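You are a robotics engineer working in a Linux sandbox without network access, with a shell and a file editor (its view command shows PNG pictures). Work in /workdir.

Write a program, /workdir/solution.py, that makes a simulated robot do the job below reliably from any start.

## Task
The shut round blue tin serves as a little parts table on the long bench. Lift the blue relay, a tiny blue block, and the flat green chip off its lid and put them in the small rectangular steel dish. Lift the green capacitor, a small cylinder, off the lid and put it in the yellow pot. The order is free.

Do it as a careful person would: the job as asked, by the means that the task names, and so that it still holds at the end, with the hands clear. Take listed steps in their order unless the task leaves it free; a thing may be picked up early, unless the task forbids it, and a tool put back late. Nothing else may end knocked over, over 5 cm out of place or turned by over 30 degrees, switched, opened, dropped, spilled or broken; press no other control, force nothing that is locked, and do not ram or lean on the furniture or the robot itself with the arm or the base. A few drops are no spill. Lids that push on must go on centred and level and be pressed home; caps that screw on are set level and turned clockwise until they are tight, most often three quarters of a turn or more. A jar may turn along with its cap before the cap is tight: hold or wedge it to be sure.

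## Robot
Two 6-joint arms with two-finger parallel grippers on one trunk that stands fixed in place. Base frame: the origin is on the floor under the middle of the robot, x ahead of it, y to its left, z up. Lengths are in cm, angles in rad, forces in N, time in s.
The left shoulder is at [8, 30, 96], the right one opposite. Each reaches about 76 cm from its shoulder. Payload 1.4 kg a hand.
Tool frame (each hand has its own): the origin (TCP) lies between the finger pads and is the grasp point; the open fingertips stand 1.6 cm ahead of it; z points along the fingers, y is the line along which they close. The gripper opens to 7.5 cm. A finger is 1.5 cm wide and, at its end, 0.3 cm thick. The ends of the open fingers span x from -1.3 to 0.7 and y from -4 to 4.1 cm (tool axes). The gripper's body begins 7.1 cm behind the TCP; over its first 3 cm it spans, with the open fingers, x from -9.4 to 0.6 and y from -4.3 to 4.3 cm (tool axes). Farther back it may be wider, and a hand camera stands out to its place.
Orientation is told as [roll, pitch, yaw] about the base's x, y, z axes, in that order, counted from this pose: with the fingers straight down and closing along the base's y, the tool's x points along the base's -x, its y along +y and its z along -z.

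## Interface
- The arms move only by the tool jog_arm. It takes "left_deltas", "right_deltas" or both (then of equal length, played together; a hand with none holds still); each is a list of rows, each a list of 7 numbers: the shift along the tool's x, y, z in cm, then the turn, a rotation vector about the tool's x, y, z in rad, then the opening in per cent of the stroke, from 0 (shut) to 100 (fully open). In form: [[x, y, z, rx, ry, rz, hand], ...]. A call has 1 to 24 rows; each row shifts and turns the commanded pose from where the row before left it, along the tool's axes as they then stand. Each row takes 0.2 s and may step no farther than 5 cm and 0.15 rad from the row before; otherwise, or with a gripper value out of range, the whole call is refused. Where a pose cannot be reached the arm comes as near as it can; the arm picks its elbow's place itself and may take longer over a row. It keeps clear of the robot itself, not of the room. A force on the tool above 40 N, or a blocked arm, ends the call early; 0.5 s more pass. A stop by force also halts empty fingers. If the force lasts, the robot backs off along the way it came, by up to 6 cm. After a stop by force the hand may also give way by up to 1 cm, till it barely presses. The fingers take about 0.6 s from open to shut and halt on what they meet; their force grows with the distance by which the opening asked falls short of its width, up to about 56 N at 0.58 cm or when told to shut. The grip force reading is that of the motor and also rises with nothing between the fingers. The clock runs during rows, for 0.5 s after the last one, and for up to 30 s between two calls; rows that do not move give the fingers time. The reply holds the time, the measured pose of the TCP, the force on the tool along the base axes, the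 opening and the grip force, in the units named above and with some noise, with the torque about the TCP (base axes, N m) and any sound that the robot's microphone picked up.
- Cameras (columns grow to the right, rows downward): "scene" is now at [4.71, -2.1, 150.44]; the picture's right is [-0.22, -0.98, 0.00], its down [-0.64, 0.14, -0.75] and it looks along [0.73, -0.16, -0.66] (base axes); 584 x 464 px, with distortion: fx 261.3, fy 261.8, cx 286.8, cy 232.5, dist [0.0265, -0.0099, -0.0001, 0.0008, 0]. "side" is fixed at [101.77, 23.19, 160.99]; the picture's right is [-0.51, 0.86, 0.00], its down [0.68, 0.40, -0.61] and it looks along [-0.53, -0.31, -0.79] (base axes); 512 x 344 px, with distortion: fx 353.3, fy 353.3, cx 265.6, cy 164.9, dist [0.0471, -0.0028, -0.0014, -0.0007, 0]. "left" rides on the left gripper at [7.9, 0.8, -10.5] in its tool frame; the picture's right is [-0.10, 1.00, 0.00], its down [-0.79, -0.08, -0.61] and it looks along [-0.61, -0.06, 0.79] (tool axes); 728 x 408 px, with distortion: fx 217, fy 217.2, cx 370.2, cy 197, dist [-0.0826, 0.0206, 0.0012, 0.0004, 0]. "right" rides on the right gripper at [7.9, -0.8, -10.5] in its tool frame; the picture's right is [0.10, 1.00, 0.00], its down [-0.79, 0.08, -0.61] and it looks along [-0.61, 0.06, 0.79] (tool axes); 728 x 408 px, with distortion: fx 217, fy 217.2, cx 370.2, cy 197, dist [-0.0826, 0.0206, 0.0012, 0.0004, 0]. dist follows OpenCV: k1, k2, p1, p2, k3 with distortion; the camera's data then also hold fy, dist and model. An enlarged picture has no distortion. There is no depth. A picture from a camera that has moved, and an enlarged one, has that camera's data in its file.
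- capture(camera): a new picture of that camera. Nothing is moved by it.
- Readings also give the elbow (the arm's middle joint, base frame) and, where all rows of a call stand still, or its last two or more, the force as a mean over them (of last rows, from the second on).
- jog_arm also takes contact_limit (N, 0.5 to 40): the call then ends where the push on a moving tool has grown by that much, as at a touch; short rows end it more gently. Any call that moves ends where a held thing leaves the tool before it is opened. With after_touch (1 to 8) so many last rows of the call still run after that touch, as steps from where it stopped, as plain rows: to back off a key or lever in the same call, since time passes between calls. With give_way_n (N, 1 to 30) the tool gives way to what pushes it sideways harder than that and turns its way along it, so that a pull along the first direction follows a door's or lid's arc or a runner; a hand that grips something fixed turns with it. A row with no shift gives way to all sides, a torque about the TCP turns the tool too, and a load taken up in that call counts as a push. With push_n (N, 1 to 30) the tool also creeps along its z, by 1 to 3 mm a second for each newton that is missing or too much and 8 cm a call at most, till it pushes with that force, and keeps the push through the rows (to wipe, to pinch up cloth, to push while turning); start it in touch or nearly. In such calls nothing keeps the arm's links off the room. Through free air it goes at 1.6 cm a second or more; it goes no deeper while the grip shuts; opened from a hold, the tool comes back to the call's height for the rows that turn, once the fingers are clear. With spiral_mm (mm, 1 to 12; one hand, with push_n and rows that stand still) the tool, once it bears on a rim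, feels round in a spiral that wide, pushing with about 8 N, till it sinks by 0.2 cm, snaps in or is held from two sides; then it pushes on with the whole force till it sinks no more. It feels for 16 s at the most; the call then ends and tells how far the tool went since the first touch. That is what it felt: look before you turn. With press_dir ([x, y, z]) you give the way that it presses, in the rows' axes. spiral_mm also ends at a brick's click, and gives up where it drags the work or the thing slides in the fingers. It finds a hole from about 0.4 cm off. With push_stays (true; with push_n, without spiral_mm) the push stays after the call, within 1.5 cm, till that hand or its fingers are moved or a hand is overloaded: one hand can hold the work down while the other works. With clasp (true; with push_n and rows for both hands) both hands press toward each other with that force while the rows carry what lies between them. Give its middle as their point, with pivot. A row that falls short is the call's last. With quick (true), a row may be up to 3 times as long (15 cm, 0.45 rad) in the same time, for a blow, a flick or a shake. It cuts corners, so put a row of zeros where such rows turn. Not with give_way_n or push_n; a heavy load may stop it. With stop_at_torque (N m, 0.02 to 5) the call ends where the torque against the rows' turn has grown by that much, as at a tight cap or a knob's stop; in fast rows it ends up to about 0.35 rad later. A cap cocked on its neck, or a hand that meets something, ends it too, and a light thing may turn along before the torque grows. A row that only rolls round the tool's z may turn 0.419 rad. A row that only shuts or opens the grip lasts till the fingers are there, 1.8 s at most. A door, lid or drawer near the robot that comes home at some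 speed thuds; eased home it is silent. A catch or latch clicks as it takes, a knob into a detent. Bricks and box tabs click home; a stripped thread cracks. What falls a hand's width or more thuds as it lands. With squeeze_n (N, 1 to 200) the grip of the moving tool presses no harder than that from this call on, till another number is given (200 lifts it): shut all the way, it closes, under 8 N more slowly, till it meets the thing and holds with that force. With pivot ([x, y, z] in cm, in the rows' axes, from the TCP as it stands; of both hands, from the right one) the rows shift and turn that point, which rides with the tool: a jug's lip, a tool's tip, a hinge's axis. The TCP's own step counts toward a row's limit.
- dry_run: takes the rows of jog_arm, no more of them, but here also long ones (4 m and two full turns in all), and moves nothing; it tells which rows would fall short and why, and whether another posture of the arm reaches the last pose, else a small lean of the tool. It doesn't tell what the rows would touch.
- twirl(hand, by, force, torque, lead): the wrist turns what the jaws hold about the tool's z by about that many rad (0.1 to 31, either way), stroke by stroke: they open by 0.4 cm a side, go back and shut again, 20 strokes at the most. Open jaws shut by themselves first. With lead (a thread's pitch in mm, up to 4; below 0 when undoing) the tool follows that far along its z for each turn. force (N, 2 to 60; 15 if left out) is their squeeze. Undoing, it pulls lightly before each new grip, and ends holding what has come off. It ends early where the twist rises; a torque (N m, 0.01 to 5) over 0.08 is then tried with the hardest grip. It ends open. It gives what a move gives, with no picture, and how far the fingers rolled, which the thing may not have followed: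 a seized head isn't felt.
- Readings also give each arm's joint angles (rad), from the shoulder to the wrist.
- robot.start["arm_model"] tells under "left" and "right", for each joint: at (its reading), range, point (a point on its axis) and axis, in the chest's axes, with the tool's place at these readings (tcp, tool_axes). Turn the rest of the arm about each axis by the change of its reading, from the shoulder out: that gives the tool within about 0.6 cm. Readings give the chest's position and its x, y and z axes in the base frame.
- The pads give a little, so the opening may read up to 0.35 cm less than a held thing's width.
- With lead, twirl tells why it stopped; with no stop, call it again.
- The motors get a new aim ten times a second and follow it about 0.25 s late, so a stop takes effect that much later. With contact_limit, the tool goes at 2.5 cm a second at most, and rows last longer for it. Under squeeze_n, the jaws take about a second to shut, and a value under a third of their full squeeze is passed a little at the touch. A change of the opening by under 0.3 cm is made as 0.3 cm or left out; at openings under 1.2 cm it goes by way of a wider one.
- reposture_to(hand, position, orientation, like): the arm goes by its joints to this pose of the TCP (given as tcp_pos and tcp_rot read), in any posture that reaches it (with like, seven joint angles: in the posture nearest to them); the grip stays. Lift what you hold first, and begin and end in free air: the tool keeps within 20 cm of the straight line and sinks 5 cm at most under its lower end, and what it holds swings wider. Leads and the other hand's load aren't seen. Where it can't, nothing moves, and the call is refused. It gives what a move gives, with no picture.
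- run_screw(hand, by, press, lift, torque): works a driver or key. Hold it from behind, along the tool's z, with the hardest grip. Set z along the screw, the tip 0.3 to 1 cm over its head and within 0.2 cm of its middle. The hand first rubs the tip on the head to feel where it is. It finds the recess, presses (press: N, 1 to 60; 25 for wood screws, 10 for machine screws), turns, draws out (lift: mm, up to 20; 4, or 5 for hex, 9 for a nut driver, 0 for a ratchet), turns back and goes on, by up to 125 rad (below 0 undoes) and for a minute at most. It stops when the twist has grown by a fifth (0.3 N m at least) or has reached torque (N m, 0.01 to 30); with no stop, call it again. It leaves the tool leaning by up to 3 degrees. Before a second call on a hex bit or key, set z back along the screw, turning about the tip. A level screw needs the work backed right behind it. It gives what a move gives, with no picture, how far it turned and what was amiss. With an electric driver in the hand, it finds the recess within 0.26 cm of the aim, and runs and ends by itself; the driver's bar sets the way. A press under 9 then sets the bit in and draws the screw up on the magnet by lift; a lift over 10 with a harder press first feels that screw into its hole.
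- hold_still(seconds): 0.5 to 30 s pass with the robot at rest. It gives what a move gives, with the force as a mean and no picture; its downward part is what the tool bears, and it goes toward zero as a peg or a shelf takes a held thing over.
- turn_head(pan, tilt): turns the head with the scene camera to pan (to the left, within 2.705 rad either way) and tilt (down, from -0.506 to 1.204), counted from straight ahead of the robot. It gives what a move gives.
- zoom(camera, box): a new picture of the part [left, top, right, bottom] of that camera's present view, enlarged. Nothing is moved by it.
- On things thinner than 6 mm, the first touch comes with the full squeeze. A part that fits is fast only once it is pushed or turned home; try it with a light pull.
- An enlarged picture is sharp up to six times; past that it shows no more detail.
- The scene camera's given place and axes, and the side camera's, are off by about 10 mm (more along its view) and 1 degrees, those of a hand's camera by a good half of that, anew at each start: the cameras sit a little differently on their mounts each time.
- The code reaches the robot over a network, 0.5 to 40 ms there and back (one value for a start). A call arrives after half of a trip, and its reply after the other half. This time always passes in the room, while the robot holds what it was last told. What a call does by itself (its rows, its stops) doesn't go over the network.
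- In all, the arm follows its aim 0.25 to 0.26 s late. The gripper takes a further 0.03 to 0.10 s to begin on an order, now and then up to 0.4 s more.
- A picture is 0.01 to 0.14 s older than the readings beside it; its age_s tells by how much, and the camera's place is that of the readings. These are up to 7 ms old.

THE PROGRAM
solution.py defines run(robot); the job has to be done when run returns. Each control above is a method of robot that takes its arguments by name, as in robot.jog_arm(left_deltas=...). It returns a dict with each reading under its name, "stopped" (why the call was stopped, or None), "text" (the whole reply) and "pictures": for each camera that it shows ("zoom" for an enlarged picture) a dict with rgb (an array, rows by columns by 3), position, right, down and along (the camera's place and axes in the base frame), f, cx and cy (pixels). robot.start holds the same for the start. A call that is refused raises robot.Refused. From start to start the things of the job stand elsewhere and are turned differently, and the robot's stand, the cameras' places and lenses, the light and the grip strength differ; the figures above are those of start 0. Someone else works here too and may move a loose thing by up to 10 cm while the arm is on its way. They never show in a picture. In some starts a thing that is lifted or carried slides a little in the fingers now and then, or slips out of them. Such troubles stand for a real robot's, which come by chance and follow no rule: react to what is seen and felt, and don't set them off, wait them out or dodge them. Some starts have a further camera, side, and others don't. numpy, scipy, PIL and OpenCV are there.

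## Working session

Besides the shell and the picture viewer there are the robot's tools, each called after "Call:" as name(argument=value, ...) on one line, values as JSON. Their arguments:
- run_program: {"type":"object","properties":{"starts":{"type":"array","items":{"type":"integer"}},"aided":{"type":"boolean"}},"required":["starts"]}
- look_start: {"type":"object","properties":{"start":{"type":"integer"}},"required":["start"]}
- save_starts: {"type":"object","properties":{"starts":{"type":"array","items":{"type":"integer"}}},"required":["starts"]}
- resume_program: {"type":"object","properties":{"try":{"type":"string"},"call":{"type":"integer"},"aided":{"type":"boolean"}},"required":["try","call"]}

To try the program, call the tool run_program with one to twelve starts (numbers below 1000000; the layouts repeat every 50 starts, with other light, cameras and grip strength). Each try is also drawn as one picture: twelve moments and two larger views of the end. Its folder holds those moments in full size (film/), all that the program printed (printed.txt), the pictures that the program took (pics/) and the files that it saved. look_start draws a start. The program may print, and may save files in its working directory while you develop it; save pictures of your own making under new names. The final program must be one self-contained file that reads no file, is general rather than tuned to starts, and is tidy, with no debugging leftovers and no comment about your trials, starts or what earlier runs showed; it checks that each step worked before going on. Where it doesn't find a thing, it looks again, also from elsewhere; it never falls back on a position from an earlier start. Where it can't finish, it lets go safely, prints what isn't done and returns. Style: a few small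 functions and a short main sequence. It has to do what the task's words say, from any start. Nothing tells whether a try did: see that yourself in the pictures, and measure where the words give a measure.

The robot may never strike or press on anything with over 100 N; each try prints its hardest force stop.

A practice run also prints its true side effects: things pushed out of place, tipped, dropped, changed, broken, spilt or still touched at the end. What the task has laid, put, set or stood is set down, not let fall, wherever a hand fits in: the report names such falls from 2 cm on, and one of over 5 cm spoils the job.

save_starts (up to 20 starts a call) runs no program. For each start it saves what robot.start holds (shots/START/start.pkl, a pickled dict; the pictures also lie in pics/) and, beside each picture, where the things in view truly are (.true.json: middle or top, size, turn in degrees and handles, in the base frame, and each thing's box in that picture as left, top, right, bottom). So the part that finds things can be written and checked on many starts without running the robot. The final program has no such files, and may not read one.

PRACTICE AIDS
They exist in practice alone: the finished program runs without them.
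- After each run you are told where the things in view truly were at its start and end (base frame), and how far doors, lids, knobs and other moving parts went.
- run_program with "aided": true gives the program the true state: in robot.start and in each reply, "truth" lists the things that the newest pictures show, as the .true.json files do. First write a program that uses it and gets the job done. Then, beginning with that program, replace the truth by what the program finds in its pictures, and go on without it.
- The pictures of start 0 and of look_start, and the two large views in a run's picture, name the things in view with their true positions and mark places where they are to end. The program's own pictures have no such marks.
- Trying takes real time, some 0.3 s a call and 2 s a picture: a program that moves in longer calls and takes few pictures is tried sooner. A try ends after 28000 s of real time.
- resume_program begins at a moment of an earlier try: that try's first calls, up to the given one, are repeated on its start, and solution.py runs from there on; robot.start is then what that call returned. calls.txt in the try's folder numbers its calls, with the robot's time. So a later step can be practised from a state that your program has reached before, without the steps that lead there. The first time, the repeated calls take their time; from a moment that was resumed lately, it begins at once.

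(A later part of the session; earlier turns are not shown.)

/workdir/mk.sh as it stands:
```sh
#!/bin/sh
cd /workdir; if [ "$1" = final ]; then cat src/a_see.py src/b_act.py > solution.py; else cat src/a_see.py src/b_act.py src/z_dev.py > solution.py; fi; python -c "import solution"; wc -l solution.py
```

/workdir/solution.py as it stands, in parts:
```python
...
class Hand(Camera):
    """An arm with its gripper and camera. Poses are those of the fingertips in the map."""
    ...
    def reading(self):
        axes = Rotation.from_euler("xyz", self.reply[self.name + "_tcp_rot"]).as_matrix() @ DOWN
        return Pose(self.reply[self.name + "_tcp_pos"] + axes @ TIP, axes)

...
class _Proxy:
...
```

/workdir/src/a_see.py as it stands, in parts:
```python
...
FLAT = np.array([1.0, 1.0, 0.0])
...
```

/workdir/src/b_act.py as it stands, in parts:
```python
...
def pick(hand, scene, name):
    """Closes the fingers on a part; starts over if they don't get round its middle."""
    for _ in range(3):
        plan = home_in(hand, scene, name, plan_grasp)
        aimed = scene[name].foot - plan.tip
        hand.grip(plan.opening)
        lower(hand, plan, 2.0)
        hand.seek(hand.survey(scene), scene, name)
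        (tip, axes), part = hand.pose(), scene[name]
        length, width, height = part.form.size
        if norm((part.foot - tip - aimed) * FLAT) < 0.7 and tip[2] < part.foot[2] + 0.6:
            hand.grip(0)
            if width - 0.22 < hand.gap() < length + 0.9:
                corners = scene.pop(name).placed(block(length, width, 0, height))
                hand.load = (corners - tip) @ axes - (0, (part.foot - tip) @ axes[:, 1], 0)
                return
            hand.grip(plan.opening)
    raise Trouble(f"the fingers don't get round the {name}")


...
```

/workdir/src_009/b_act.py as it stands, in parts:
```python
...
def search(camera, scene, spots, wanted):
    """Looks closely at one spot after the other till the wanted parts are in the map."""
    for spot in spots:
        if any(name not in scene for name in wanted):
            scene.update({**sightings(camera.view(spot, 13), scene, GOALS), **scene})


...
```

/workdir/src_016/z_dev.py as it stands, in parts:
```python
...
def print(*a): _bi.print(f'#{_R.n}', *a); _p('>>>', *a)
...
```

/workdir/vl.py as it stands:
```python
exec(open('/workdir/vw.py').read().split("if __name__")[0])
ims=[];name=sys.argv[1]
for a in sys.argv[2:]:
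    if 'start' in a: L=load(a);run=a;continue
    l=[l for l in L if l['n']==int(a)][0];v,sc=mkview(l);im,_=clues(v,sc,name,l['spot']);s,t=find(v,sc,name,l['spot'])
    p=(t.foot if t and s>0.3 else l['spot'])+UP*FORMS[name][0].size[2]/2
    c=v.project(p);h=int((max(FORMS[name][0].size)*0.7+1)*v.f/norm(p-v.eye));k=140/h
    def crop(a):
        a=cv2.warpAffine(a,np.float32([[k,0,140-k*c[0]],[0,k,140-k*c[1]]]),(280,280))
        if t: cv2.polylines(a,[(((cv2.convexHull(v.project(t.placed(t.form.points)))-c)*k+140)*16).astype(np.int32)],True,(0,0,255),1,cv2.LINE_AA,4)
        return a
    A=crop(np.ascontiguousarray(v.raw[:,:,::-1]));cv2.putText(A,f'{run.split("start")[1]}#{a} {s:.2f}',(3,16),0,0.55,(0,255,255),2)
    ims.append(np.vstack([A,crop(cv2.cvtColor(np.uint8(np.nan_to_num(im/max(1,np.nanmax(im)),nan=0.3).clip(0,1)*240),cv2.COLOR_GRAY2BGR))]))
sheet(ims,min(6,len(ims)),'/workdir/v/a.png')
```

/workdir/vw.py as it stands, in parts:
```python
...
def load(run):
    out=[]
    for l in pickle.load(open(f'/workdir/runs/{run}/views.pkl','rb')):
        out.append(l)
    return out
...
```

View /workdir/v/a.png

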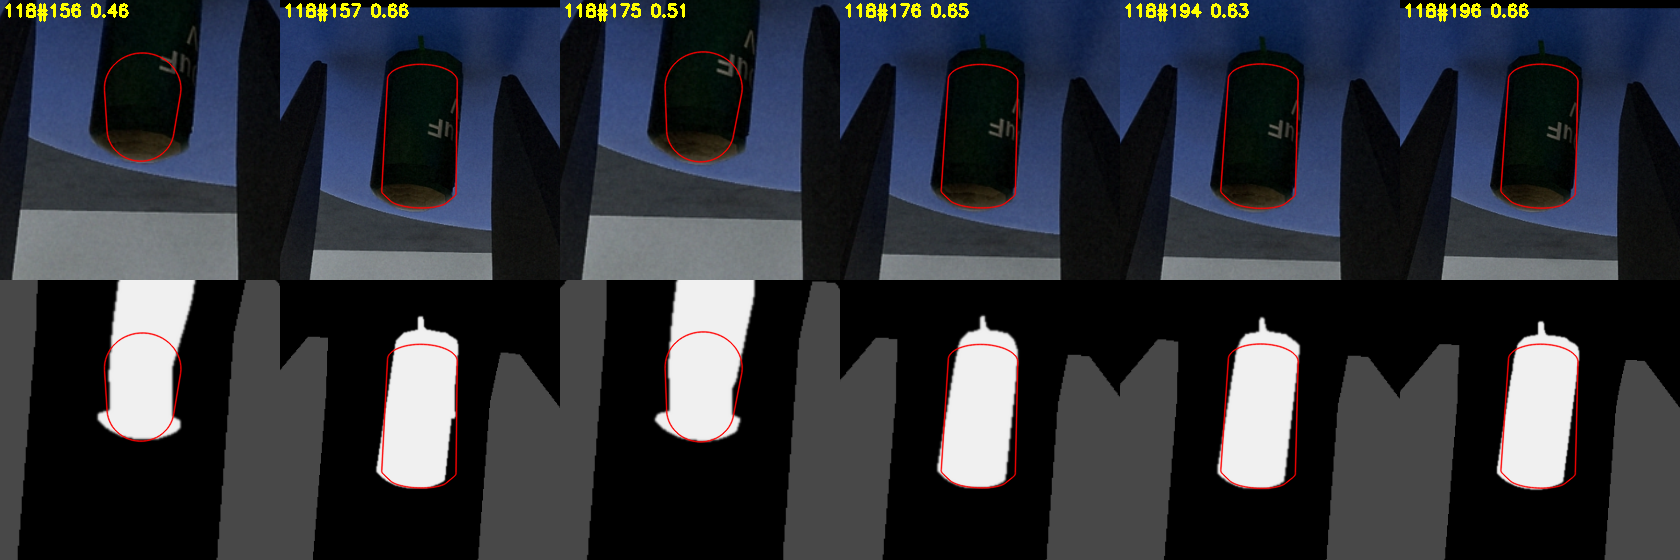

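```bash
cd /workdir && sed -n '10,42p' runs/018_start118/log.txt | cut -c1-160; grep -n -B6 -A3 "seek chip  NOT" runs/018_start129/log.txt | cut -c1-160
```

```text
 home_in left chip
      plan [54.73  9.45 86.76] head -0 tilt 26 open 4.2 room 1.00 slack 4.1 (0.0s)
   #26 level 0.90 tip [51.12 10.96 94.64] lag [-0.18  0.2   0.33] shift [0.96 1.29 1.26] tw [-1.73 -4.45] gap 4.20
      seek chip #27:0.96 foot [55.84  9.53 86.81] dz 0.09 yaw -6 h 0.9
      seek relay #28:0.87 foot [49.53  6.36 86.71] dz -0.02 yaw -6 h 1.95
      seek capacitor #29:0.91 foot [50.51 -1.69 86.93] dz 0.17 yaw 0 h 2.8
      plan [55.47  9.56 86.81] head -6 tilt 30 open 4.2 room 1.00 slack 4.0 (0.0s)
      TRUTH #30 memory chip [55.0, 7.8, 87.3] -> [60.2, 5.0, 87.3] yaw -175.0 tilt 4
   #31 level 0.88 tip [54.94  8.75 90.11] lag [-0.01 -0.32  0.99] shift [0.44 0.8  1.18] tw [-2.16 -4.63] gap 4.20
      seek chip #32:0.93 foot [60.74  6.09 86.71] dz -0.03 yaw -1 h 0.9 MOVED 6.0
      seek relay #33:0.88 foot [49.49  6.35 86.74] dz 0.01 yaw -6 h 1.95
      seek capacitor #34:0.92 foot [50.43 -1.57 87.1 ] dz 0.34 yaw 0 h 2.8
      plan [60.71  6.09 86.71] head -1 tilt 46 open 4.2 room 1.00 slack 4.0 (0.0s)
   #36 level 0.97 tip [60.47  5.89 93.33] lag [0.02 0.22 0.52] shift [0.19 0.38 1.41] tw [-3.87 -4.13] gap 4.20
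      seek chip #37:0.93 foot [60.79  6.12 86.64] dz -0.09 yaw -1 h 0.9
      seek relay #38:0.14 #39:0.20 #40:0.16 #41:0.00 #42:0.00 NOT FOUND
      seek capacitor #43:0.23 #44:0.00 #45:0.23 #46:0.50 #47:0.52 NOT FOUND
      plan [60.75  6.12 86.64] head -1 tilt 46 open 4.2 room 1.00 slack 4.1 (0.0s)
   #48 grip 4.20 -> gap 4.20 force 0.0 tip moved [-0.01 -0.01 -0.02]
      lower #58: 5.94/0.97 4.59/0.82 3.41/0.84 2.34/0.97 0.99/0.82 0.49/1.11 0.07/1.18 -0.03/1.58 -0.07/2.05 0.06/0.63 end [-0.08  0.37  0.06] Fmax 2.9
   #59 level 0.27 tip [60.67  6.49 86.71] lag [ 1.17 -0.14  0.63] shift [0.19 0.38 1.41] tw [-3.87 -4.13] gap 4.20
      seek chip  NOT FOUND
   #60 grip 0.00 -> gap 2.12 force 12.5 tip moved [-0.18 -0.13  0.01]
 home_in left dish
      plan [64.93 23.29 78.53] head -20 tilt 46 open 2.9 room 1.07 slack 7.1 (0.1s)
      TRUTH #61 memory chip [60.2, 5.0, 87.3] -> [55.9, 25.7, 92.8] yaw 166.0 tilt 9
   #62 level 0.85 tip [58.29 27.41 92.36] lag [ 0.13 -0.12 -0.49] shift [2.18 1.43 1.22] tw [-1.57 -4.03] gap 2.12
      seek dish #63:0.99 foot [67.28 23.59 77.97] dz -0.07 yaw 71 h 1.8 MOVED 2.2
      plan [66.64 22.13 78.52] head -20 tilt 42 open 2.9 room 0.98 slack 5.7 (0.1s)
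      TRUTH #64 memory chip [55.9, 25.7, 92.8] -> [64.5, 20.5, 84.5] yaw 166.0 tilt 11
   #65 level 0.85 tip [66.4  21.4  83.99] lag [0.21 0.18 0.86] shift [1.73 0.52 1.08] tw [-1.76 -2.57] gap 2.12
      seek dish #66:0.98 foot [67.22 23.66 77.73] dz -0.31 yaw 71 h 1.8
      plan [66.57 22.2  78.28] head -20 tilt 42 open 2.9 room 0.98 slack 6.0 (0.1s)
23-      seek chip #40:0.95 foot [59.63  6.17 86.58] dz -0.05 yaw 6 h 0.9
24-      seek relay #41:0.12 #42:0.20 #43:0.15 #44:0.00 #45:0.00 NOT FOUND
25-      plan [59.51  6.15 86.58] head 6 tilt 42 open 4.2 room 0.79 slack 3.1 (0.0s)
26-   #46 grip 4.20 -> gap 4.21 force 0.1 tip moved [ 0.   -0.01  0.  ]
27-      lower #53: 3.53/0.81 1.22/-0.29 0.73/0.24 0.26/0.30 0.24/0.79 0.22/1.27 0.25/0.52 end [0.14 0.09 0.25] Fmax 2.2
28-   #54 level 0.88 tip [59.7   6.17 86.66] lag [ 0.88 -0.13  0.52] shift [-2.36  1.6  -0.95] tw [2.39 2.37] gap 4.21
29:      seek chip  NOT FOUND
30-   #55 grip 0.00 -> gap 2.11 force 13.5 tip moved [-0.21  0.07  0.02]
31- home_in left dish
32-      plan [63.71 19.62 78.43] head 0 tilt 42 open 2.9 room 0.97 slack 6.3 (0.2s)
```

```bash
cd /workdir && python - <<'E'
def sub(path, pairs):
    s = open(path).read()
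    for a, b in pairs:
        assert s.count(a) == 1, a
        s = s.replace(a, b)
    open(path, 'w').write(s)
sub('src/b_act.py', [
('''        if norm((part.foot - tip - aimed) * FLAT) < 0.7 and tip[2] < part.foot[2] + 0.6:
''', '''        miss = (part.foot - tip - aimed) * FLAT
        if abs(miss @ axes[:, 1]) < 0.7 and norm(miss) < 1.4 and tip[2] < part.foot[2] + 0.6:
'''),
])
E
./mk.sh; sed -n '82,86p' runs/017_start121/calls.txt
```

```text
856 solution.py
82 75.4 s jog_arm
83 79.6 s jog_arm
84 83.3 s jog_arm
85 84.4 s turn_head
86 84.4 s zoom
```

Call:
resume_program(try="017_start121", call=84, aided=true)

```text
start 121: the program crashed; ended at 83 s after 0 calls; force stops 0; side effects: none; picture: runs/019_start121/film.png
truly, at the start (base frame, cm): bulged capacitor middle [45.9, -3.9, 88.2], turned 180.0 degrees; yellow pot middle [62.7, -17.1, 83.0], turned -84.0 degrees; relay middle [43.7, 4.0, 87.8], turned -180.0 degrees; screw dish middle [62.5, 20.2, 78.9], turned 73.0 degrees; memory chip middle [50.0, 7.8, 87.3], turned -180.0 degrees; lid middle [50.0, 1.0, 86.8], turned -180.0 degrees; biscuit tin middle [50.0, 1.0, 82.2], turned -180.0 degrees; power board middle [69.0, -48.0, 81.3], turned -87.0 degrees; timing board middle [58.0, -66.0, 80.6], turned -85.0 degrees
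truly, at the end (base frame, cm): bulged capacitor middle [45.9, -3.9, 88.2], turned 180.0 degrees; yellow pot middle [62.7, -17.1, 83.0], turned -84.0 degrees; relay middle [53.9, 33.1, 78.8], turned 91.0 degrees; screw dish middle [62.7, 20.2, 78.9], turned 73.0 degrees; memory chip middle [62.6, 18.5, 78.7], turned 158.0 degrees; lid middle [50.0, 1.0, 86.8], turned 180.0 degrees; biscuit tin middle [50.0, 1.0, 82.2], turned 180.0 degrees; power board middle [69.0, -48.0, 81.3], turned -87.0 degrees
#0 cpu 0 s
Traceback (most recent call last):
  File "solution.py", line 854, in run
    try: _run(_R)
         ~~~~^^^^
  File "solution.py", line 745, in run
    head, hands = Camera(robot, "scene"), [Hand(robot, "left"), Hand(robot, "right")]
                  ~~~~~~^^^^^^^^^^^^^^^^
  File "solution.py", line 296, in __init__
    self.frame = View(robot.start["pictures"][name])
                      ~~~~~~~~~~~~~~~~~~~~~~~^^^^^^
KeyError: 'scene'
```

Call:
save_starts(starts=[121])

```text
shots/121: start.pkl, pics/000_scene.true.json, pics/000_right.true.json, pics/000_left.true.json, pics/000_side.true.json
```

```bash
cd /workdir && cat > mkresume.py <<'E'
# dev only: a build that can be resumed; the start's fixed data are embedded
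import sys,pickle,base64,zlib,numpy as np
s=pickle.load(open(f'shots/{sys.argv[1]}/start.pkl','rb'))
for p in s['pictures'].values(): p['rgb']=np.zeros_like(p['rgb'])
blob=base64.b64encode(zlib.compress(pickle.dumps(s))).decode()
src=''.join(open(f'src/{n}.py').read() for n in ('a_see','b_act','z_dev'))
src+=f'''
import base64,zlib
_S=_pk.loads(zlib.decompress(base64.b64decode("{blob}")))
_pi=_Proxy.__init__
def _i(s,r): _pi(s,r); s.start=_S
_Proxy.__init__=_i
_hi=Hand.__init__
def _h(self,robot,side):
    _hi(self,robot,side); self.reply=robot.r.start; self.aim=self.reading()
Hand.__init__=_h
'''
open('solution.py','w').write(src)
E
python mkresume.py 121
```

```text
(no output)
```

Call:
resume_program(try="017_start121", call=84, aided=true)

```text
start 121: the program ran to its end; ended at 189 s after 114 calls; force stops 0; side effects: none; picture: runs/021_start121/film.png
truly, at the start (base frame, cm): bulged capacitor middle [45.9, -3.9, 88.2], turned 180.0 degrees; yellow pot middle [62.7, -17.1, 83.0], turned -84.0 degrees; relay middle [43.7, 4.0, 87.8], turned -180.0 degrees; screw dish middle [62.5, 20.2, 78.9], turned 73.0 degrees; memory chip middle [50.0, 7.8, 87.3], turned -180.0 degrees; lid middle [50.0, 1.0, 86.8], turned -180.0 degrees; biscuit tin middle [50.0, 1.0, 82.2], turned -180.0 degrees; power board middle [69.0, -48.0, 81.3], turned -87.0 degrees; timing board middle [58.0, -66.0, 80.6], turned -85.0 degrees
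truly, at the end (base frame, cm): bulged capacitor middle [63.5, -17.8, 79.2], turned -22.0 degrees; yellow pot middle [62.9, -17.2, 83.0], turned -83.0 degrees; relay middle [62.6, 22.2, 79.1], turned 169.0 degrees; screw dish middle [62.9, 20.1, 78.9], turned 73.0 degrees; memory chip middle [62.7, 18.5, 78.7], turned 158.0 degrees; lid middle [50.0, 1.0, 86.8], turned 180.0 degrees; biscuit tin middle [50.0, 1.0, 82.2], turned -180.0 degrees; power board middle [69.0, -48.0, 81.3], turned -87.0 degrees
#114 All three parts are in place.
#114 cpu 9 s
```

```bash
cd /workdir && ./mk.sh
```

```text
856 solution.py
```

Call:
run_program(starts=[158,159,160,161,162,163,164,165,166,167,168,169], aided=true)

```text
start 158: the program ran to its end; ended at 142 s after 154 calls; force stops 0; side effects: none; picture: runs/022_start158/film.png
truly, at the start (base frame, cm): bulged capacitor middle [50.9, -8.9, 88.2], turned 180.0 degrees; yellow pot middle [71.5, -24.2, 83.0], turned -139.0 degrees; relay middle [48.7, -1.0, 87.8], turned -180.0 degrees; screw dish middle [55.8, 12.4, 78.9], turned 89.0 degrees; memory chip middle [55.0, 2.8, 87.3], turned -180.0 degrees; lid middle [55.0, -4.0, 86.8], turned -180.0 degrees; biscuit tin middle [55.0, -4.0, 82.2], turned -180.0 degrees; power board middle [74.0, -53.0, 81.3], turned -87.0 degrees
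truly, at the end (base frame, cm): bulged capacitor middle [73.2, -23.7, 79.2], turned -141.0 degrees; yellow pot middle [71.7, -24.2, 83.0], turned -139.0 degrees; relay middle [55.8, 14.6, 79.3], turned 178.0 degrees; screw dish middle [56.1, 12.3, 78.9], turned 89.0 degrees; memory chip middle [56.6, 10.6, 78.7], turned 168.0 degrees; lid middle [55.0, -4.0, 86.8], turned 180.0 degrees; biscuit tin middle [55.0, -4.0, 82.2], turned 180.0 degrees
#154 All three parts are in place.
#154 cpu 12 s

start 159: the program ran to its end; ended at 138 s after 151 calls; force stops 0; side effects: none; picture: runs/022_start159/film.png
truly, at the start (base frame, cm): bulged capacitor middle [50.9, -3.9, 88.2], turned 180.0 degrees; yellow pot middle [55.3, -24.5, 83.0], turned 1.0 degrees; relay middle [48.7, 4.0, 87.8], turned -180.0 degrees; screw dish middle [49.5, 23.9, 78.9], turned 153.0 degrees; memory chip middle [55.0, 7.8, 87.3], turned -180.0 degrees; lid middle [55.0, 1.0, 86.8], turned -180.0 degrees; biscuit tin middle [55.0, 1.0, 82.2], turned -180.0 degrees; power board middle [74.0, -48.0, 81.3], turned -87.0 degrees; timing board middle [63.0, -66.0, 80.6], turned -85.0 degrees
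truly, at the end (base frame, cm): bulged capacitor middle [55.6, -24.5, 79.2], turned -157.0 degrees; yellow pot middle [55.3, -24.5, 83.0], turned 1.0 degrees; relay middle [52.0, 23.8, 79.3], turned -179.0 degrees; screw dish middle [49.9, 23.9, 78.9], turned 153.0 degrees; memory chip middle [48.9, 24.7, 78.7], turned -179.0 degrees; lid middle [55.0, 1.0, 86.8], turned 180.0 degrees
#151 All three parts are in place.
#151 cpu 13 s

start 160: the program ran to its end; ended at 140 s after 150 calls; force stops 0; side effects: none; picture: runs/022_start160/film.png
truly, at the start (base frame, cm): bulged capacitor middle [45.9, -8.9, 88.2], turned 180.0 degrees; yellow pot middle [60.8, -21.8, 83.0], turned 59.0 degrees; relay middle [43.7, -1.0, 87.8], turned -180.0 degrees; screw dish middle [46.1, 17.5, 78.9], turned -112.0 degrees; memory chip middle [50.0, 2.8, 87.3], turned -180.0 degrees; lid middle [50.0, -4.0, 86.8], turned -180.0 degrees; biscuit tin middle [50.0, -4.0, 82.2], turned -180.0 degrees; power board middle [69.0, -53.0, 81.3], turned -87.0 degrees
truly, at the end (base frame, cm): bulged capacitor middle [60.6, -20.8, 79.2], turned -64.0 degrees; yellow pot middle [61.3, -21.7, 83.0], turned 59.0 degrees; relay middle [44.4, 15.5, 79.3], turned -124.0 degrees; screw dish middle [46.1, 17.6, 78.9], turned -112.0 degrees; memory chip middle [47.1, 18.9, 78.7], turned 177.0 degrees; lid middle [50.0, -4.0, 86.8], turned 180.0 degrees; biscuit tin middle [50.0, -4.0, 82.2], turned 180.0 degrees
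#150 All three parts are in place.
#150 cpu 13 s

start 161: the program ran to its end; ended at 173 s after 176 calls; force stops 0; side effects: none; picture: runs/022_start161/film.png
truly, at the start (base frame, cm): bulged capacitor middle [50.9, -8.9, 88.2], turned 180.0 degrees; yellow pot middle [66.3, -20.5, 83.0], turned -159.0 degrees; relay middle [48.7, -1.0, 87.8], turned -180.0 degrees; screw dish middle [53.4, 12.8, 78.9], turned -22.0 degrees; memory chip middle [55.0, 2.8, 87.3], turned -180.0 degrees; lid middle [55.0, -4.0, 86.8], turned -180.0 degrees; biscuit tin middle [55.0, -4.0, 82.2], turned -180.0 degrees; power board middle [74.0, -53.0, 81.3], turned -87.0 degrees
truly, at the end (base frame, cm): bulged capacitor middle [66.2, -20.3, 79.2], turned -154.0 degrees; yellow pot middle [66.8, -20.5, 83.0], turned -158.0 degrees; relay middle [52.4, 11.7, 79.3], turned 141.0 degrees; screw dish middle [53.6, 12.8, 78.9], turned -22.0 degrees; memory chip middle [51.0, 14.8, 78.7], turned 157.0 degrees; lid middle [55.2, -4.1, 86.8], turned 180.0 degrees; biscuit tin middle [55.2, -4.1, 82.2], turned -180.0 degrees
#176 Not done: chip
#176 cpu 13 s

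start 162: the program ran to its end; ended at 135 s after 147 calls; force stops 0; side effects: none; picture: runs/022_start162/film.png
truly, at the start (base frame, cm): bulged capacitor middle [40.9, -3.9, 88.2], turned 180.0 degrees; yellow pot middle [62.5, -14.0, 83.0], turned -44.0 degrees; relay middle [38.7, 4.0, 87.8], turned -180.0 degrees; screw dish middle [40.2, 24.3, 78.9], turned -110.0 degrees; memory chip middle [45.0, 7.8, 87.3], turned -180.0 degrees; lid middle [45.0, 1.0, 86.8], turned -180.0 degrees; biscuit tin middle [45.0, 1.0, 82.2], turned -180.0 degrees; power board middle [64.0, -48.0, 81.3], turned -87.0 degrees; timing board middle [53.0, -66.0, 80.6], turned -85.0 degrees; television chassis middle [62.0, -66.0, 81.5], turned -90.0 degrees
truly, at the end (base frame, cm): bulged capacitor middle [64.0, -14.5, 79.2], turned -37.0 degrees; yellow pot middle [62.9, -14.0, 83.0], turned -44.0 degrees; relay middle [38.6, 21.9, 79.3], turned -119.0 degrees; screw dish middle [40.2, 24.3, 78.9], turned -110.0 degrees; memory chip middle [41.3, 25.8, 78.7], turned -178.0 degrees; lid middle [45.0, 1.0, 86.8], turned 180.0 degrees; power board middle [64.0, -48.0, 81.3], turned -87.0 degrees; biscuit tin middle [45.0, 1.0, 82.2], turned -180.0 degrees; timing board middle [53.0, -66.0, 80.6], turned -85.0 degrees
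#147 All three parts are in place.
#147 cpu 12 s

start 163: the program ran to its end; ended at 140 s after 152 calls; force stops 0; side effects: none; picture: runs/022_start163/film.png
truly, at the start (base frame, cm): bulged capacitor middle [50.9, -3.9, 88.2], turned 180.0 degrees; yellow pot middle [52.4, -24.7, 83.0], turned 112.0 degrees; relay middle [48.7, 4.0, 87.8], turned -180.0 degrees; screw dish middle [55.7, 24.6, 78.9], turned -63.0 degrees; memory chip middle [55.0, 7.8, 87.3], turned -180.0 degrees; lid middle [55.0, 1.0, 86.8], turned -180.0 degrees; biscuit tin middle [55.0, 1.0, 82.2], turned -180.0 degrees; power board middle [74.0, -48.0, 81.3], turned -87.0 degrees; timing board middle [63.0, -66.0, 80.6], turned -85.0 degrees
truly, at the end (base frame, cm): bulged capacitor middle [52.0, -25.9, 79.2], turned 19.0 degrees; yellow pot middle [52.3, -24.5, 83.0], turned 112.0 degrees; relay middle [53.0, 26.1, 79.3], turned -150.0 degrees; screw dish middle [55.8, 24.6, 78.9], turned -63.0 degrees; memory chip middle [56.9, 23.2, 78.7], turned -179.0 degrees; lid middle [55.1, 1.0, 86.8], turned 180.0 degrees
#152 All three parts are in place.
#152 cpu 13 s

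start 164: the program ran to its end; ended at 138 s after 152 calls; force stops 0; side effects: none; picture: runs/022_start164/film.png
truly, at the start (base frame, cm): bulged capacitor middle [50.9, -3.9, 88.2], turned 180.0 degrees; yellow pot middle [64.3, -19.7, 83.0], turned 163.0 degrees; relay middle [48.7, 4.0, 87.8], turned -180.0 degrees; screw dish middle [61.2, 23.1, 78.9], turned -150.0 degrees; memory chip middle [55.0, 7.8, 87.3], turned -180.0 degrees; lid middle [55.0, 1.0, 86.8], turned -180.0 degrees; biscuit tin middle [55.0, 1.0, 82.2], turned -180.0 degrees; power board middle [74.0, -48.0, 81.3], turned -87.0 degrees; timing board middle [63.0, -66.0, 80.6], turned -85.0 degrees
truly, at the end (base frame, cm): bulged capacitor middle [63.2, -20.5, 79.2], turned 38.0 degrees; yellow pot middle [64.6, -19.8, 83.0], turned 163.0 degrees; relay middle [62.5, 24.6, 79.3], turned -152.0 degrees; screw dish middle [61.3, 23.1, 78.9], turned -150.0 degrees; memory chip middle [60.0, 22.2, 78.7], turned -175.0 degrees; lid middle [55.0, 1.0, 86.8], turned 180.0 degrees
#152 All three parts are in place.
#152 cpu 11 s

start 165: the program ran to its end; ended at 162 s after 182 calls; force stops 0; side effects: none; picture: runs/022_start165/film.png
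truly, at the start (base frame, cm): bulged capacitor middle [50.9, -3.9, 88.2], turned 180.0 degrees; yellow pot middle [49.7, -16.4, 83.0], turned -101.0 degrees; relay middle [48.7, 4.0, 87.8], turned -180.0 degrees; screw dish middle [50.8, 23.6, 78.9], turned -99.0 degrees; memory chip middle [55.0, 7.8, 87.3], turned -180.0 degrees; lid middle [55.0, 1.0, 86.8], turned -180.0 degrees; biscuit tin middle [55.0, 1.0, 82.2], turned -180.0 degrees; power board middle [74.0, -48.0, 81.3], turned -87.0 degrees; timing board middle [63.0, -66.0, 80.6], turned -85.0 degrees
truly, at the end (base frame, cm): bulged capacitor middle [50.5, -17.5, 79.2], turned -9.0 degrees; yellow pot middle [49.4, -16.5, 83.0], turned -102.0 degrees; relay middle [50.5, 25.9, 79.3], turned -179.0 degrees; screw dish middle [50.8, 23.6, 78.9], turned -99.0 degrees; memory chip middle [51.4, 22.0, 78.7], turned 171.0 degrees; lid middle [55.0, 1.0, 86.8], turned -180.0 degrees
#134 Trouble: the right hand doesn't see the capacitor
#182 All three parts are in place.
#182 cpu 16 s

start 166: the program ran to its end; ended at 138 s after 153 calls; force stops 0; side effects: none; picture: runs/022_start166/film.png
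truly, at the start (base frame, cm): bulged capacitor middle [50.9, -3.9, 88.2], turned 180.0 degrees; yellow pot middle [50.3, -22.4, 83.0], turned -27.0 degrees; relay middle [48.7, 4.0, 87.8], turned -180.0 degrees; screw dish middle [49.1, 20.5, 78.9], turned -1.0 degrees; memory chip middle [55.0, 7.8, 87.3], turned -180.0 degrees; lid middle [55.0, 1.0, 86.8], turned -180.0 degrees; biscuit tin middle [55.0, 1.0, 82.2], turned -180.0 degrees; power board middle [74.0, -48.0, 81.3], turned -87.0 degrees; timing board middle [63.0, -66.0, 80.6], turned -85.0 degrees
truly, at the end (base frame, cm): bulged capacitor middle [50.7, -23.5, 79.2], turned -96.0 degrees; yellow pot middle [50.1, -22.5, 83.0], turned -26.0 degrees; relay middle [51.3, 20.5, 79.3], turned 180.0 degrees; screw dish middle [49.2, 20.5, 78.9], turned -1.0 degrees; memory chip middle [47.3, 20.5, 78.7], turned 178.0 degrees; lid middle [55.1, 1.0, 86.8], turned 179.0 degrees
#153 All three parts are in place.
#153 cpu 13 s

start 167: the program ran to its end; ended at 139 s after 156 calls; force stops 0; side effects: none; picture: runs/022_start167/film.png
truly, at the start (base frame, cm): bulged capacitor middle [50.9, -8.9, 88.2], turned 180.0 degrees; yellow pot middle [71.0, -24.4, 83.0], turned 68.0 degrees; relay middle [48.7, -1.0, 87.8], turned -180.0 degrees; screw dish middle [52.9, 14.4, 78.9], turned 58.0 degrees; memory chip middle [55.0, 2.8, 87.3], turned -180.0 degrees; lid middle [55.0, -4.0, 86.8], turned -180.0 degrees; biscuit tin middle [55.0, -4.0, 82.2], turned -180.0 degrees; power board middle [74.0, -53.0, 81.3], turned -87.0 degrees
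truly, at the end (base frame, cm): bulged capacitor middle [70.7, -24.9, 79.2], turned 177.0 degrees; yellow pot middle [71.4, -24.4, 83.0], turned 70.0 degrees; relay middle [52.5, 16.7, 79.3], turned -129.0 degrees; screw dish middle [52.9, 14.5, 78.9], turned 58.0 degrees; memory chip middle [52.2, 13.1, 78.7], turned -178.0 degrees; lid middle [55.1, -4.1, 86.8], turned 180.0 degrees; biscuit tin middle [55.1, -4.1, 82.2], turned 180.0 degrees
#156 All three parts are in place.
#156 cpu 12 s

start 168: the program ran to its end; ended at 147 s after 169 calls; force stops 0; side effects: none; picture: runs/022_start168/film.png
truly, at the start (base frame, cm): bulged capacitor middle [50.9, -3.9, 88.2], turned 180.0 degrees; yellow pot middle [74.2, -23.6, 83.0], turned -153.0 degrees; relay middle [48.7, 4.0, 87.8], turned -180.0 degrees; screw dish middle [64.9, 23.0, 78.9], turned -102.0 degrees; memory chip middle [55.0, 7.8, 87.3], turned -180.0 degrees; lid middle [55.0, 1.0, 86.8], turned -180.0 degrees; biscuit tin middle [55.0, 1.0, 82.2], turned -180.0 degrees; power board middle [74.0, -48.0, 81.3], turned -87.0 degrees; timing board middle [63.0, -66.0, 80.6], turned -85.0 degrees
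truly, at the end (base frame, cm): bulged capacitor middle [75.6, -24.0, 79.8], turned 155.0 degrees; yellow pot middle [74.2, -23.6, 83.0], turned -153.0 degrees; relay middle [64.4, 21.0, 79.3], turned 166.0 degrees; screw dish middle [65.2, 23.0, 78.9], turned -102.0 degrees; memory chip middle [65.8, 24.5, 78.7], turned 177.0 degrees; lid middle [55.0, 1.0, 86.8], turned 180.0 degrees
#169 All three parts are in place.
#169 cpu 12 s

start 169: the program ran to its end; ended at 143 s after 152 calls; force stops 0; side effects: none; picture: runs/022_start169/film.png
truly, at the start (base frame, cm): bulged capacitor middle [50.9, -3.9, 88.2], turned 180.0 degrees; yellow pot middle [73.3, -24.4, 83.0], turned 163.0 degrees; relay middle [48.7, 4.0, 87.8], turned -180.0 degrees; screw dish middle [63.2, 23.3, 78.9], turned -70.0 degrees; memory chip middle [55.0, 7.8, 87.3], turned -180.0 degrees; lid middle [55.0, 1.0, 86.8], turned -180.0 degrees; biscuit tin middle [55.0, 1.0, 82.2], turned -180.0 degrees; power board middle [74.0, -48.0, 81.3], turned -87.0 degrees; timing board middle [63.0, -66.0, 80.6], turned -85.0 degrees
truly, at the end (base frame, cm): bulged capacitor middle [73.2, -23.6, 79.8], turned -176.0 degrees; yellow pot middle [73.4, -24.4, 83.0], turned 163.0 degrees; relay middle [60.8, 25.3, 79.3], turned -154.0 degrees; screw dish middle [63.4, 23.3, 78.9], turned -70.0 degrees; memory chip middle [64.3, 21.9, 78.7], turned 178.0 degrees; lid middle [55.0, 1.0, 86.8], turned 180.0 degrees
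#152 All three parts are in place.
#152 cpu 10 s
```

```bash
cd /workdir && grep "seek chip\|MAP\|home_in\|seek dish\|TRUTH.*\(dish\|tin\)" runs/022_start161/log.txt | cut -c1-150 | tail -32; echo; awk '/home_in right capacitor/{f=1} f' runs/022_start165/log.txt | cut -c1-150 | head -16
```

```text
      seek dish #18:0.59 #19:0.98 foot [51.91 11.29 78.  ] dz -0.05 yaw 157 h 1.8
      seek chip #21:0.94 foot [53.59  1.56 86.75] dz 0.04 yaw -1 h 0.9
 home_in left chip
      seek chip #26:0.95 foot [53.43  1.53 86.68] dz -0.04 yaw 3 h 0.9
      seek chip #31:0.95 foot [53.26  1.52 86.71] dz -0.01 yaw 3 h 0.9
      seek chip #43:0.89 foot [53.71  1.56 86.5 ] dz -0.22 yaw 3 h 0.9
 home_in left dish
      seek dish #47:0.97 foot [50.96 11.34 77.86] dz -0.18 yaw 161 h 1.8 MOVED 1.0
      seek dish #50:0.99 foot [51.06 11.43 77.9 ] dz -0.15 yaw 161 h 1.8
#60 MAP
      seek dish #64:0.99 foot [52.22 11.25 77.87] dz -0.18 yaw 157 h 1.8 MOVED 1.2
      seek chip #66:0.88 foot [50.9  11.81 78.89] dz 0.84 yaw -5 h 0.9 MOVED 1.5
 home_in left relay
 home_in left dish
      seek dish #90:0.99 foot [51.22 11.45 77.81] dz -0.23 yaw 161 h 1.8 MOVED 1.0
      seek chip #91:0.83 foot [50.43 12.03 78.04] dz -0.01 yaw -1 h 0.9 MOVED 1.0
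      seek dish #94:0.99 foot [51.37 11.54 77.81] dz -0.23 yaw 162 h 1.8
      seek chip #95:0.77 foot [50.51 12.08 78.09] dz 0.05 yaw -0 h 0.9
      seek dish #98:0.93 foot [51.45 11.55 77.85] dz -0.19 yaw 161 h 1.8
      seek chip #99:0.71 foot [50.55 12.12 78.15] dz 0.10 yaw -0 h 0.9
#109 MAP
      seek dish #113:0.98 foot [52.29 11.27 77.82] dz -0.23 yaw 157 h 1.8 MOVED 0.9
      seek chip #115:0.33 #116:0.33 NOT FOUND
      seek chip #121:0.00 #122:0.66 #123:0.00 NOT FOUND
      seek chip #127:0.00 NOT FOUND
 home_in right capacitor
 home_in right pot
#161 MAP
      seek dish #165:0.99 foot [52.32 11.27 77.79] dz -0.26 yaw 157 h 1.8
      seek chip #167:0.33 NOT FOUND
      seek chip  NOT FOUND
      seek chip  NOT FOUND

 home_in right capacitor
      plan [51.74 -5.45 87.64] head 0 tilt 26 open 3.5 room 1.00 slack 4.5 (0.1s)
   #114 level 0.93 tip [48.49 -7.94 95.19] lag [ 0.02 -0.08  0.61] shift [ 1.12 -2.42  0.57] tw [-4.29  0.75] gap 3.49
      seek capacitor #115:0.96 foot [52.34 -5.52 87.63] dz -0.10 yaw 0 h 2.8
      plan [51.88 -5.52 87.63] head 0 tilt 26 open 3.5 room 1.00 slack 5.5 (0.1s)
      TRUTH #116 bulged capacitor [50.9, -3.9, 88.2] -> [58.5, -7.0, 88.1] yaw -162.0 tilt 4
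   #117 level 0.97 tip [51.78 -5.25 92.53] lag [-0.04  0.06  0.63] shift [ 1.06 -2.2   0.54] tw [-4.5   1.33] gap 3.49
      seek capacitor #118:0.54 #119:0.59 #120:0.57 #121:0.59 NOT FOUND
      plan [51.88 -5.52 87.63] head 0 tilt 26 open 3.5 room 1.00 slack 5.9 (0.1s)
   #123 level 0.98 tip [47.79 -6.02 93.82] lag [ 0.05 -0.27 -0.18] shift [ 1.3  -2.44  0.53] tw [-4.6   1.54] gap 3.49
      seek capacitor #124:0.38 #125:0.54 NOT FOUND
   #127 level 0.98 tip [43.75 -5.65 94.75] lag [ 0.01 -0.11 -0.36] shift [ 1.45 -2.45  0.63] tw [-4.77  1.53] gap 3.49
      seek capacitor #128:0.00 #129:0.55 NOT FOUND
   #131 level 0.99 tip [40.36 -5.52 99.31] lag [ 0.09 -0.11 -0.75] shift [ 1.55 -2.34  0.67] tw [-4.94  1.3 ] gap 3.49
      seek capacitor #132:0.36 #133:0.09 #134:0.09 NOT FOUND
>>> Trouble: the right hand doesn't see the capacitor
```

```bash
cd /workdir && python vl.py chip 022_start161 66 99 115 122 && cp v/a.png v/b.png && python vl.py capacitor 022_start165 118 119 125 129 && python - <<'E'
import cv2,numpy as np
cv2.imwrite('/workdir/v/a.png',cv2.resize(np.hstack([cv2.imread('/workdir/v/b.png'),cv2.imread('/workdir/v/a.png')]),None,fx=0.8,fy=0.8))
E
grep -A12 "home_in left dish" runs/022_start161/log.txt | grep "plan\|lower" | cut -c1-150
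```

```text
      plan [53.21 10.68 78.84] head 0 tilt 34 open 3.0 room 1.17 slack 9.0 (0.3s)
      plan [49.26 11.85 78.82] head 0 tilt 30 open 3.0 room 1.23 slack 11.1 (0.3s)
      plan [49.37 11.95 78.85] head 0 tilt 30 open 3.0 room 1.23 slack 10.7 (0.3s)
      lower #58: 3.99/0.75 2.74/0.70 1.47/0.63 0.41/0.77 -0.01/0.85 -0.16/1.20 -0.20/1.67 -0.17/0.53 end [ 0.43 -0.18 -0.17] Fmax 6.1
      plan [54.2  11.42 78.62] head -10 tilt 30 open 2.4 room 0.87 slack 7.5 (0.3s)
      plan [52.8   9.98 78.57] head -40 tilt 46 open 2.3 room 0.78 slack 13.3 (0.3s)
      plan [52.91 10.1  78.51] head -40 tilt 42 open 2.3 room 0.82 slack 10.6 (0.3s)
```

View /workdir/v/a.png

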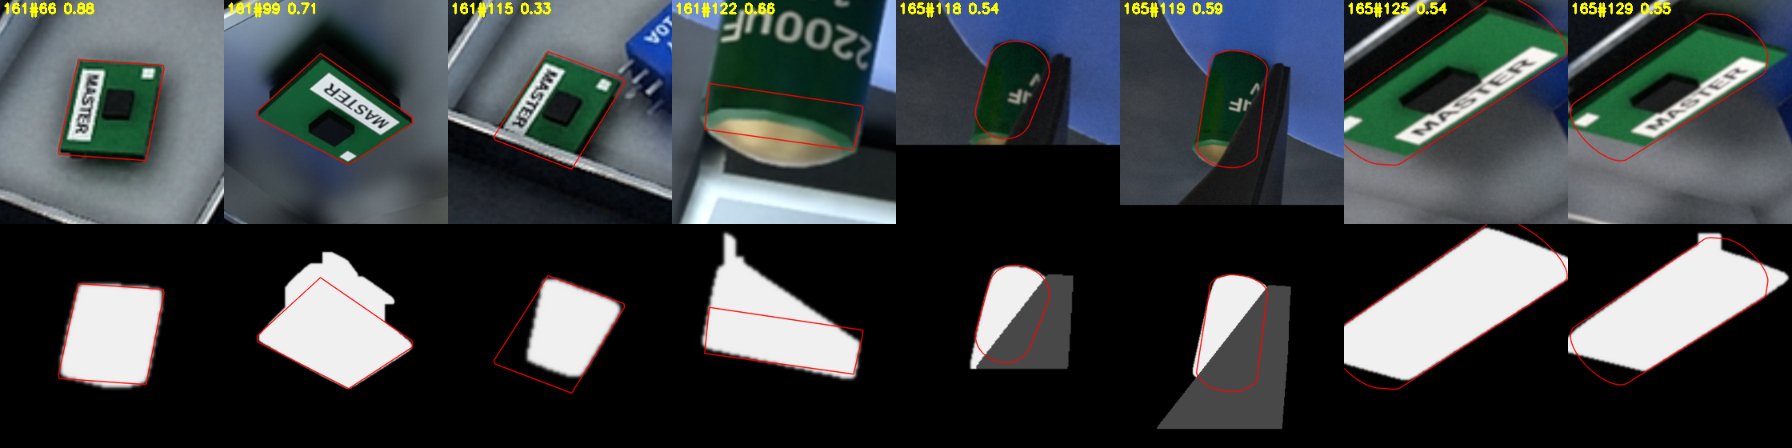

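```bash
cd /workdir && awk '/home_in left relay/{f=1} /#109 MAP/{f=0} f' runs/022_start161/log.txt | tail -22 | cut -c1-170; grep "TRUTH.*chip" runs/022_start161/log.txt; python vw.py 022_start161 94 98 113 97
```

```text
   #87 grip 0.00 -> gap 1.57 force 8.9 tip moved [-0.02  0.13 -0.04]
 home_in left dish
      plan [54.2  11.42 78.62] head -10 tilt 30 open 2.4 room 0.87 slack 7.5 (0.3s)
      TRUTH #88 relay [48.7, -1.0, 87.8] -> [50.9, 14.3, 92.2] yaw 167.0 tilt 7
   #89 level 0.90 tip [48.6  12.91 92.91] lag [-0.04  0.11 -0.41] shift [-2.72 -2.01  0.79] tw [-1.8  -3.33] gap 1.50
      seek dish #90:0.99 foot [51.22 11.45 77.81] dz -0.23 yaw 161 h 1.8 MOVED 1.0
      seek chip #91:0.83 foot [50.43 12.03 78.04] dz -0.01 yaw -1 h 0.9 MOVED 1.0
      plan [52.8   9.98 78.57] head -40 tilt 46 open 2.3 room 0.78 slack 13.3 (0.3s)
      TRUTH #92 relay [50.9, 14.3, 92.2] -> [55.3, 11.6, 83.7] yaw 136.0 tilt 22
   #93 level 0.76 tip [52.86 10.59 84.4 ] lag [ 0.08 -0.15  0.65] shift [-2.73 -1.24  1.23] tw [-1.21 -5.64] gap 1.50
      seek dish #94:0.99 foot [51.37 11.54 77.81] dz -0.23 yaw 162 h 1.8
      seek chip #95:0.77 foot [50.51 12.08 78.09] dz 0.05 yaw -0 h 0.9
      plan [52.91 10.1  78.51] head -40 tilt 42 open 2.3 room 0.82 slack 10.6 (0.3s)
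   #97 level 0.80 tip [53.   10.64 82.87] lag [-0.1   0.13  0.5 ] shift [-2.47 -0.99  1.13] tw [-1.43 -5.6 ] gap 1.50
      seek dish #98:0.93 foot [51.45 11.55 77.85] dz -0.19 yaw 161 h 1.8
      seek chip #99:0.71 foot [50.55 12.12 78.15] dz 0.10 yaw -0 h 0.9
      plan [52.99 10.11 78.54] head -40 tilt 42 open 2.3 room 0.83 slack 10.7 (0.3s)
      TRUTH #107 memory chip [52.8, 13.3, 78.7] -> [51.1, 14.7, 78.7] yaw 159.0 tilt 0
      lower #107: 3.21/0.59 2.21/0.79 1.73/1.51 1.39/2.37 1.16/2.64 1.05/3.49 1.00/3.94 1.22/0.72 end [-2.08  0.71  1.22] Fmax 4.7
      TRUTH #108 relay [55.3, 11.6, 83.7] -> [52.8, 11.8, 79.3] yaw 138.0 tilt 0
   #108 grip 2.30 -> gap 2.31 force 0.0 tip moved [-1.17  0.5  -0.71]
      TRUTH #109 relay [52.8, 11.8, 79.3] -> [52.4, 11.7, 79.3] yaw 141.0 tilt 0
      TRUTH #44 memory chip [55.0, 2.8, 87.3] -> [55.1, 3.1, 87.2] yaw 178.0 tilt 4
      TRUTH #45 memory chip [55.1, 3.1, 87.2] -> [49.2, 11.6, 93.0] yaw 175.0 tilt 7
      TRUTH #48 memory chip [49.2, 11.6, 93.0] -> [52.2, 13.6, 84.1] yaw 175.0 tilt 9
      TRUTH #59 memory chip [52.2, 13.6, 84.1] -> [52.8, 13.3, 78.7] yaw 178.0 tilt 0
      TRUTH #107 memory chip [52.8, 13.3, 78.7] -> [51.1, 14.7, 78.7] yaw 159.0 tilt 0
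```

View /workdir/v/a.png

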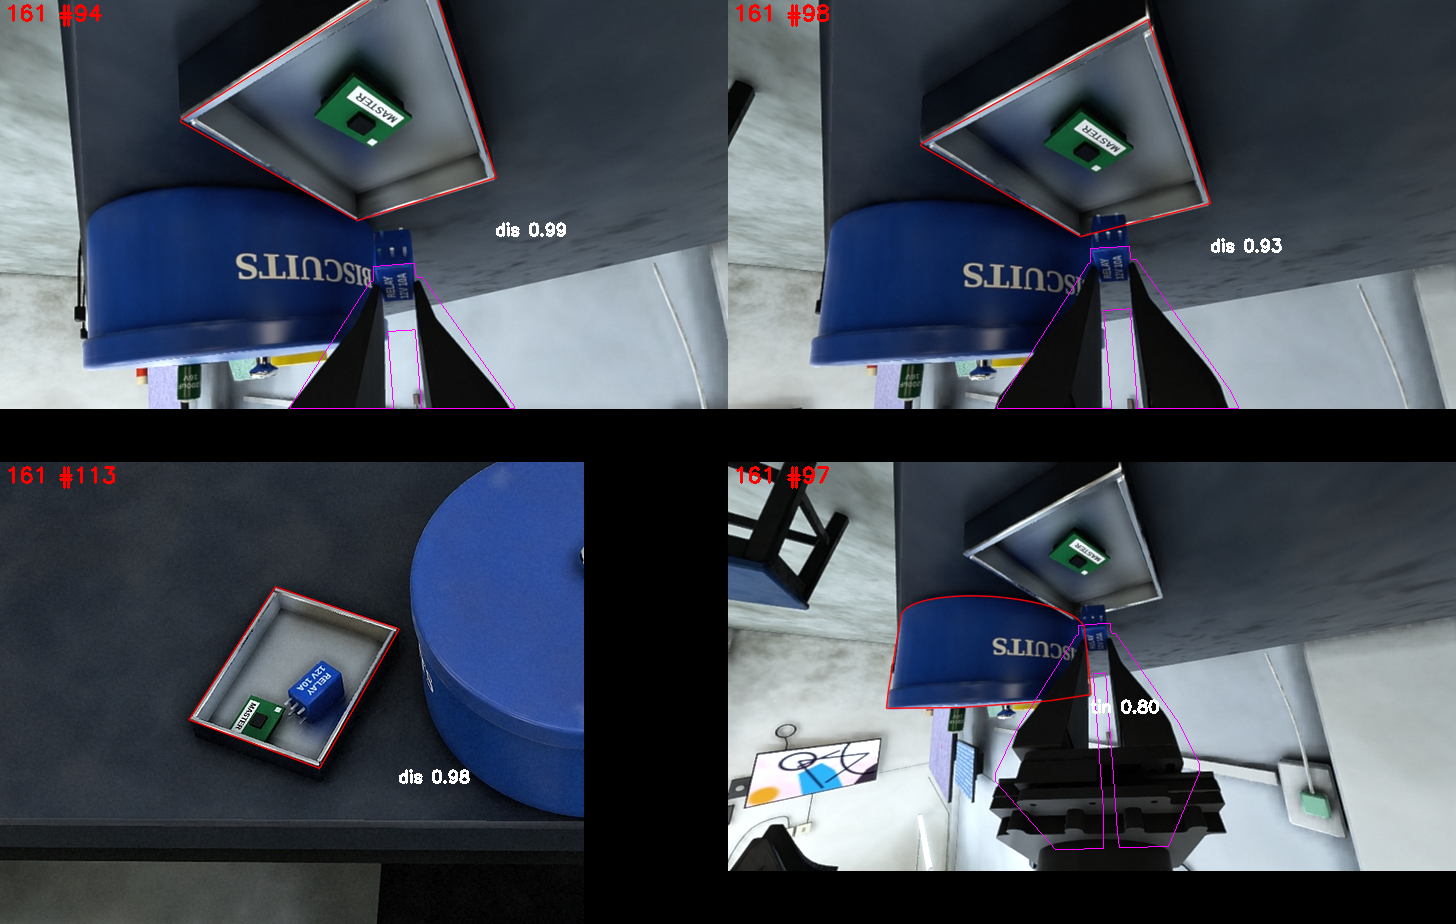

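```bash
cd /workdir && python - <<'E'
import glob,re,numpy as np
free=[];fin=[]
for f in glob.glob('runs/01[2-8]_start*/log.txt')+glob.glob('runs/022*/log.txt'):
    for l in open(f):
        if 'lower #' in l:
            p=np.array(re.findall(r'(-?\d+\.\d+)/(-?\d+\.\d+)',l),float)
            end=np.array(re.search(r'end \[(.*)\]',l)[1].split(),float)
            low=p[:,0].min()
            fr=p[p[:,0]>low+0.6]
            if len(fr): free.append((fr[:,1].max(),f[5:20],l.strip()[:130]))
            fin.append((p[:,1].max(),np.hypot(*end[:2]),f[5:20],l.strip()[:150]))
print(len(fin),np.percentile([x[0] for x in free],[50,90,99,100]))
for x in sorted(free)[-5:]: print(x)
print(np.percentile([x[0] for x in fin],[50,90,99,100]),np.percentile([x[1] for x in fin],[50,90,99,100]))
for x in sorted(fin)[-6:]: print(x[2:])
E
```

```text
573 [0.73   0.98   1.5335 2.3   ]
(np.float64(1.58), '015_start72/log', 'lower #174: 3.13/1.45 2.06/1.58 0.77/1.49 0.27/1.55 0.03/1.81 -0.03/2.25 -0.00/0.53 end [ 0.27 -0.05 -0.  ] Fmax 3.5')
(np.float64(1.69), '015_start66/log', 'lower #165: 4.40/1.32 3.35/1.47 2.21/1.53 1.16/1.69 0.32/1.81 0.00/1.99 -0.01/2.48 0.10/0.60 end [-0.15 -0.03  0.1 ] Fmax 3.9')
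(np.float64(1.74), '015_start107/lo', 'lower #217: 5.53/1.40 3.95/1.03 3.17/1.44 1.73/1.20 1.06/1.74 0.03/1.56 end [ 0.08 -0.06  0.03] Fmax 2.9')
(np.float64(2.12), '015_start105/lo', 'lower #169: 4.40/1.74 3.57/2.12 2.11/1.86 0.89/1.84 0.45/2.09 -0.03/2.11 end [ 0.03  0.01 -0.03] Fmax 2.0')
(np.float64(2.3), '015_start54/log', 'lower #180: 1.98/2.27 0.81/2.30 0.19/2.29 end [-0.02 -0.03  0.19] Fmax 2.2')
[1.52   1.87   2.2212 3.94  ] [0.10816654 0.44790687 0.62010171 2.19783985]
('015_start72/log', 'lower #174: 3.13/1.45 2.06/1.58 0.77/1.49 0.27/1.55 0.03/1.81 -0.03/2.25 -0.00/0.53 end [ 0.27 -0.05 -0.  ] Fmax 3.5')
('015_start54/log', 'lower #180: 1.98/2.27 0.81/2.30 0.19/2.29 end [-0.02 -0.03  0.19] Fmax 2.2')
('015_start53/log', 'lower #165: 4.74/1.43 3.65/1.54 2.35/1.44 1.21/1.50 0.55/1.86 0.53/2.33 0.64/0.61 end [ 0.27 -0.07  0.64] Fmax 4.2')
('015_start66/log', 'lower #165: 4.40/1.32 3.35/1.47 2.21/1.53 1.16/1.69 0.32/1.81 0.00/1.99 -0.01/2.48 0.10/0.60 end [-0.15 -0.03  0.1 ] Fmax 3.9')
('017_start127/lo', 'lower #95: 3.98/0.78 2.64/0.64 1.47/0.67 0.32/0.72 -0.01/0.89 -0.06/1.34 -0.28/1.62 -0.27/2.13 -0.29/2.61 -0.16/0.63 end [-0.25  0.11 -0.16] Fmax 6.6')
('022_start161/lo', 'lower #107: 3.21/0.59 2.21/0.79 1.73/1.51 1.39/2.37 1.16/2.64 1.05/3.49 1.00/3.94 1.22/0.72 end [-2.08  0.71  1.22] Fmax 4.7')
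```

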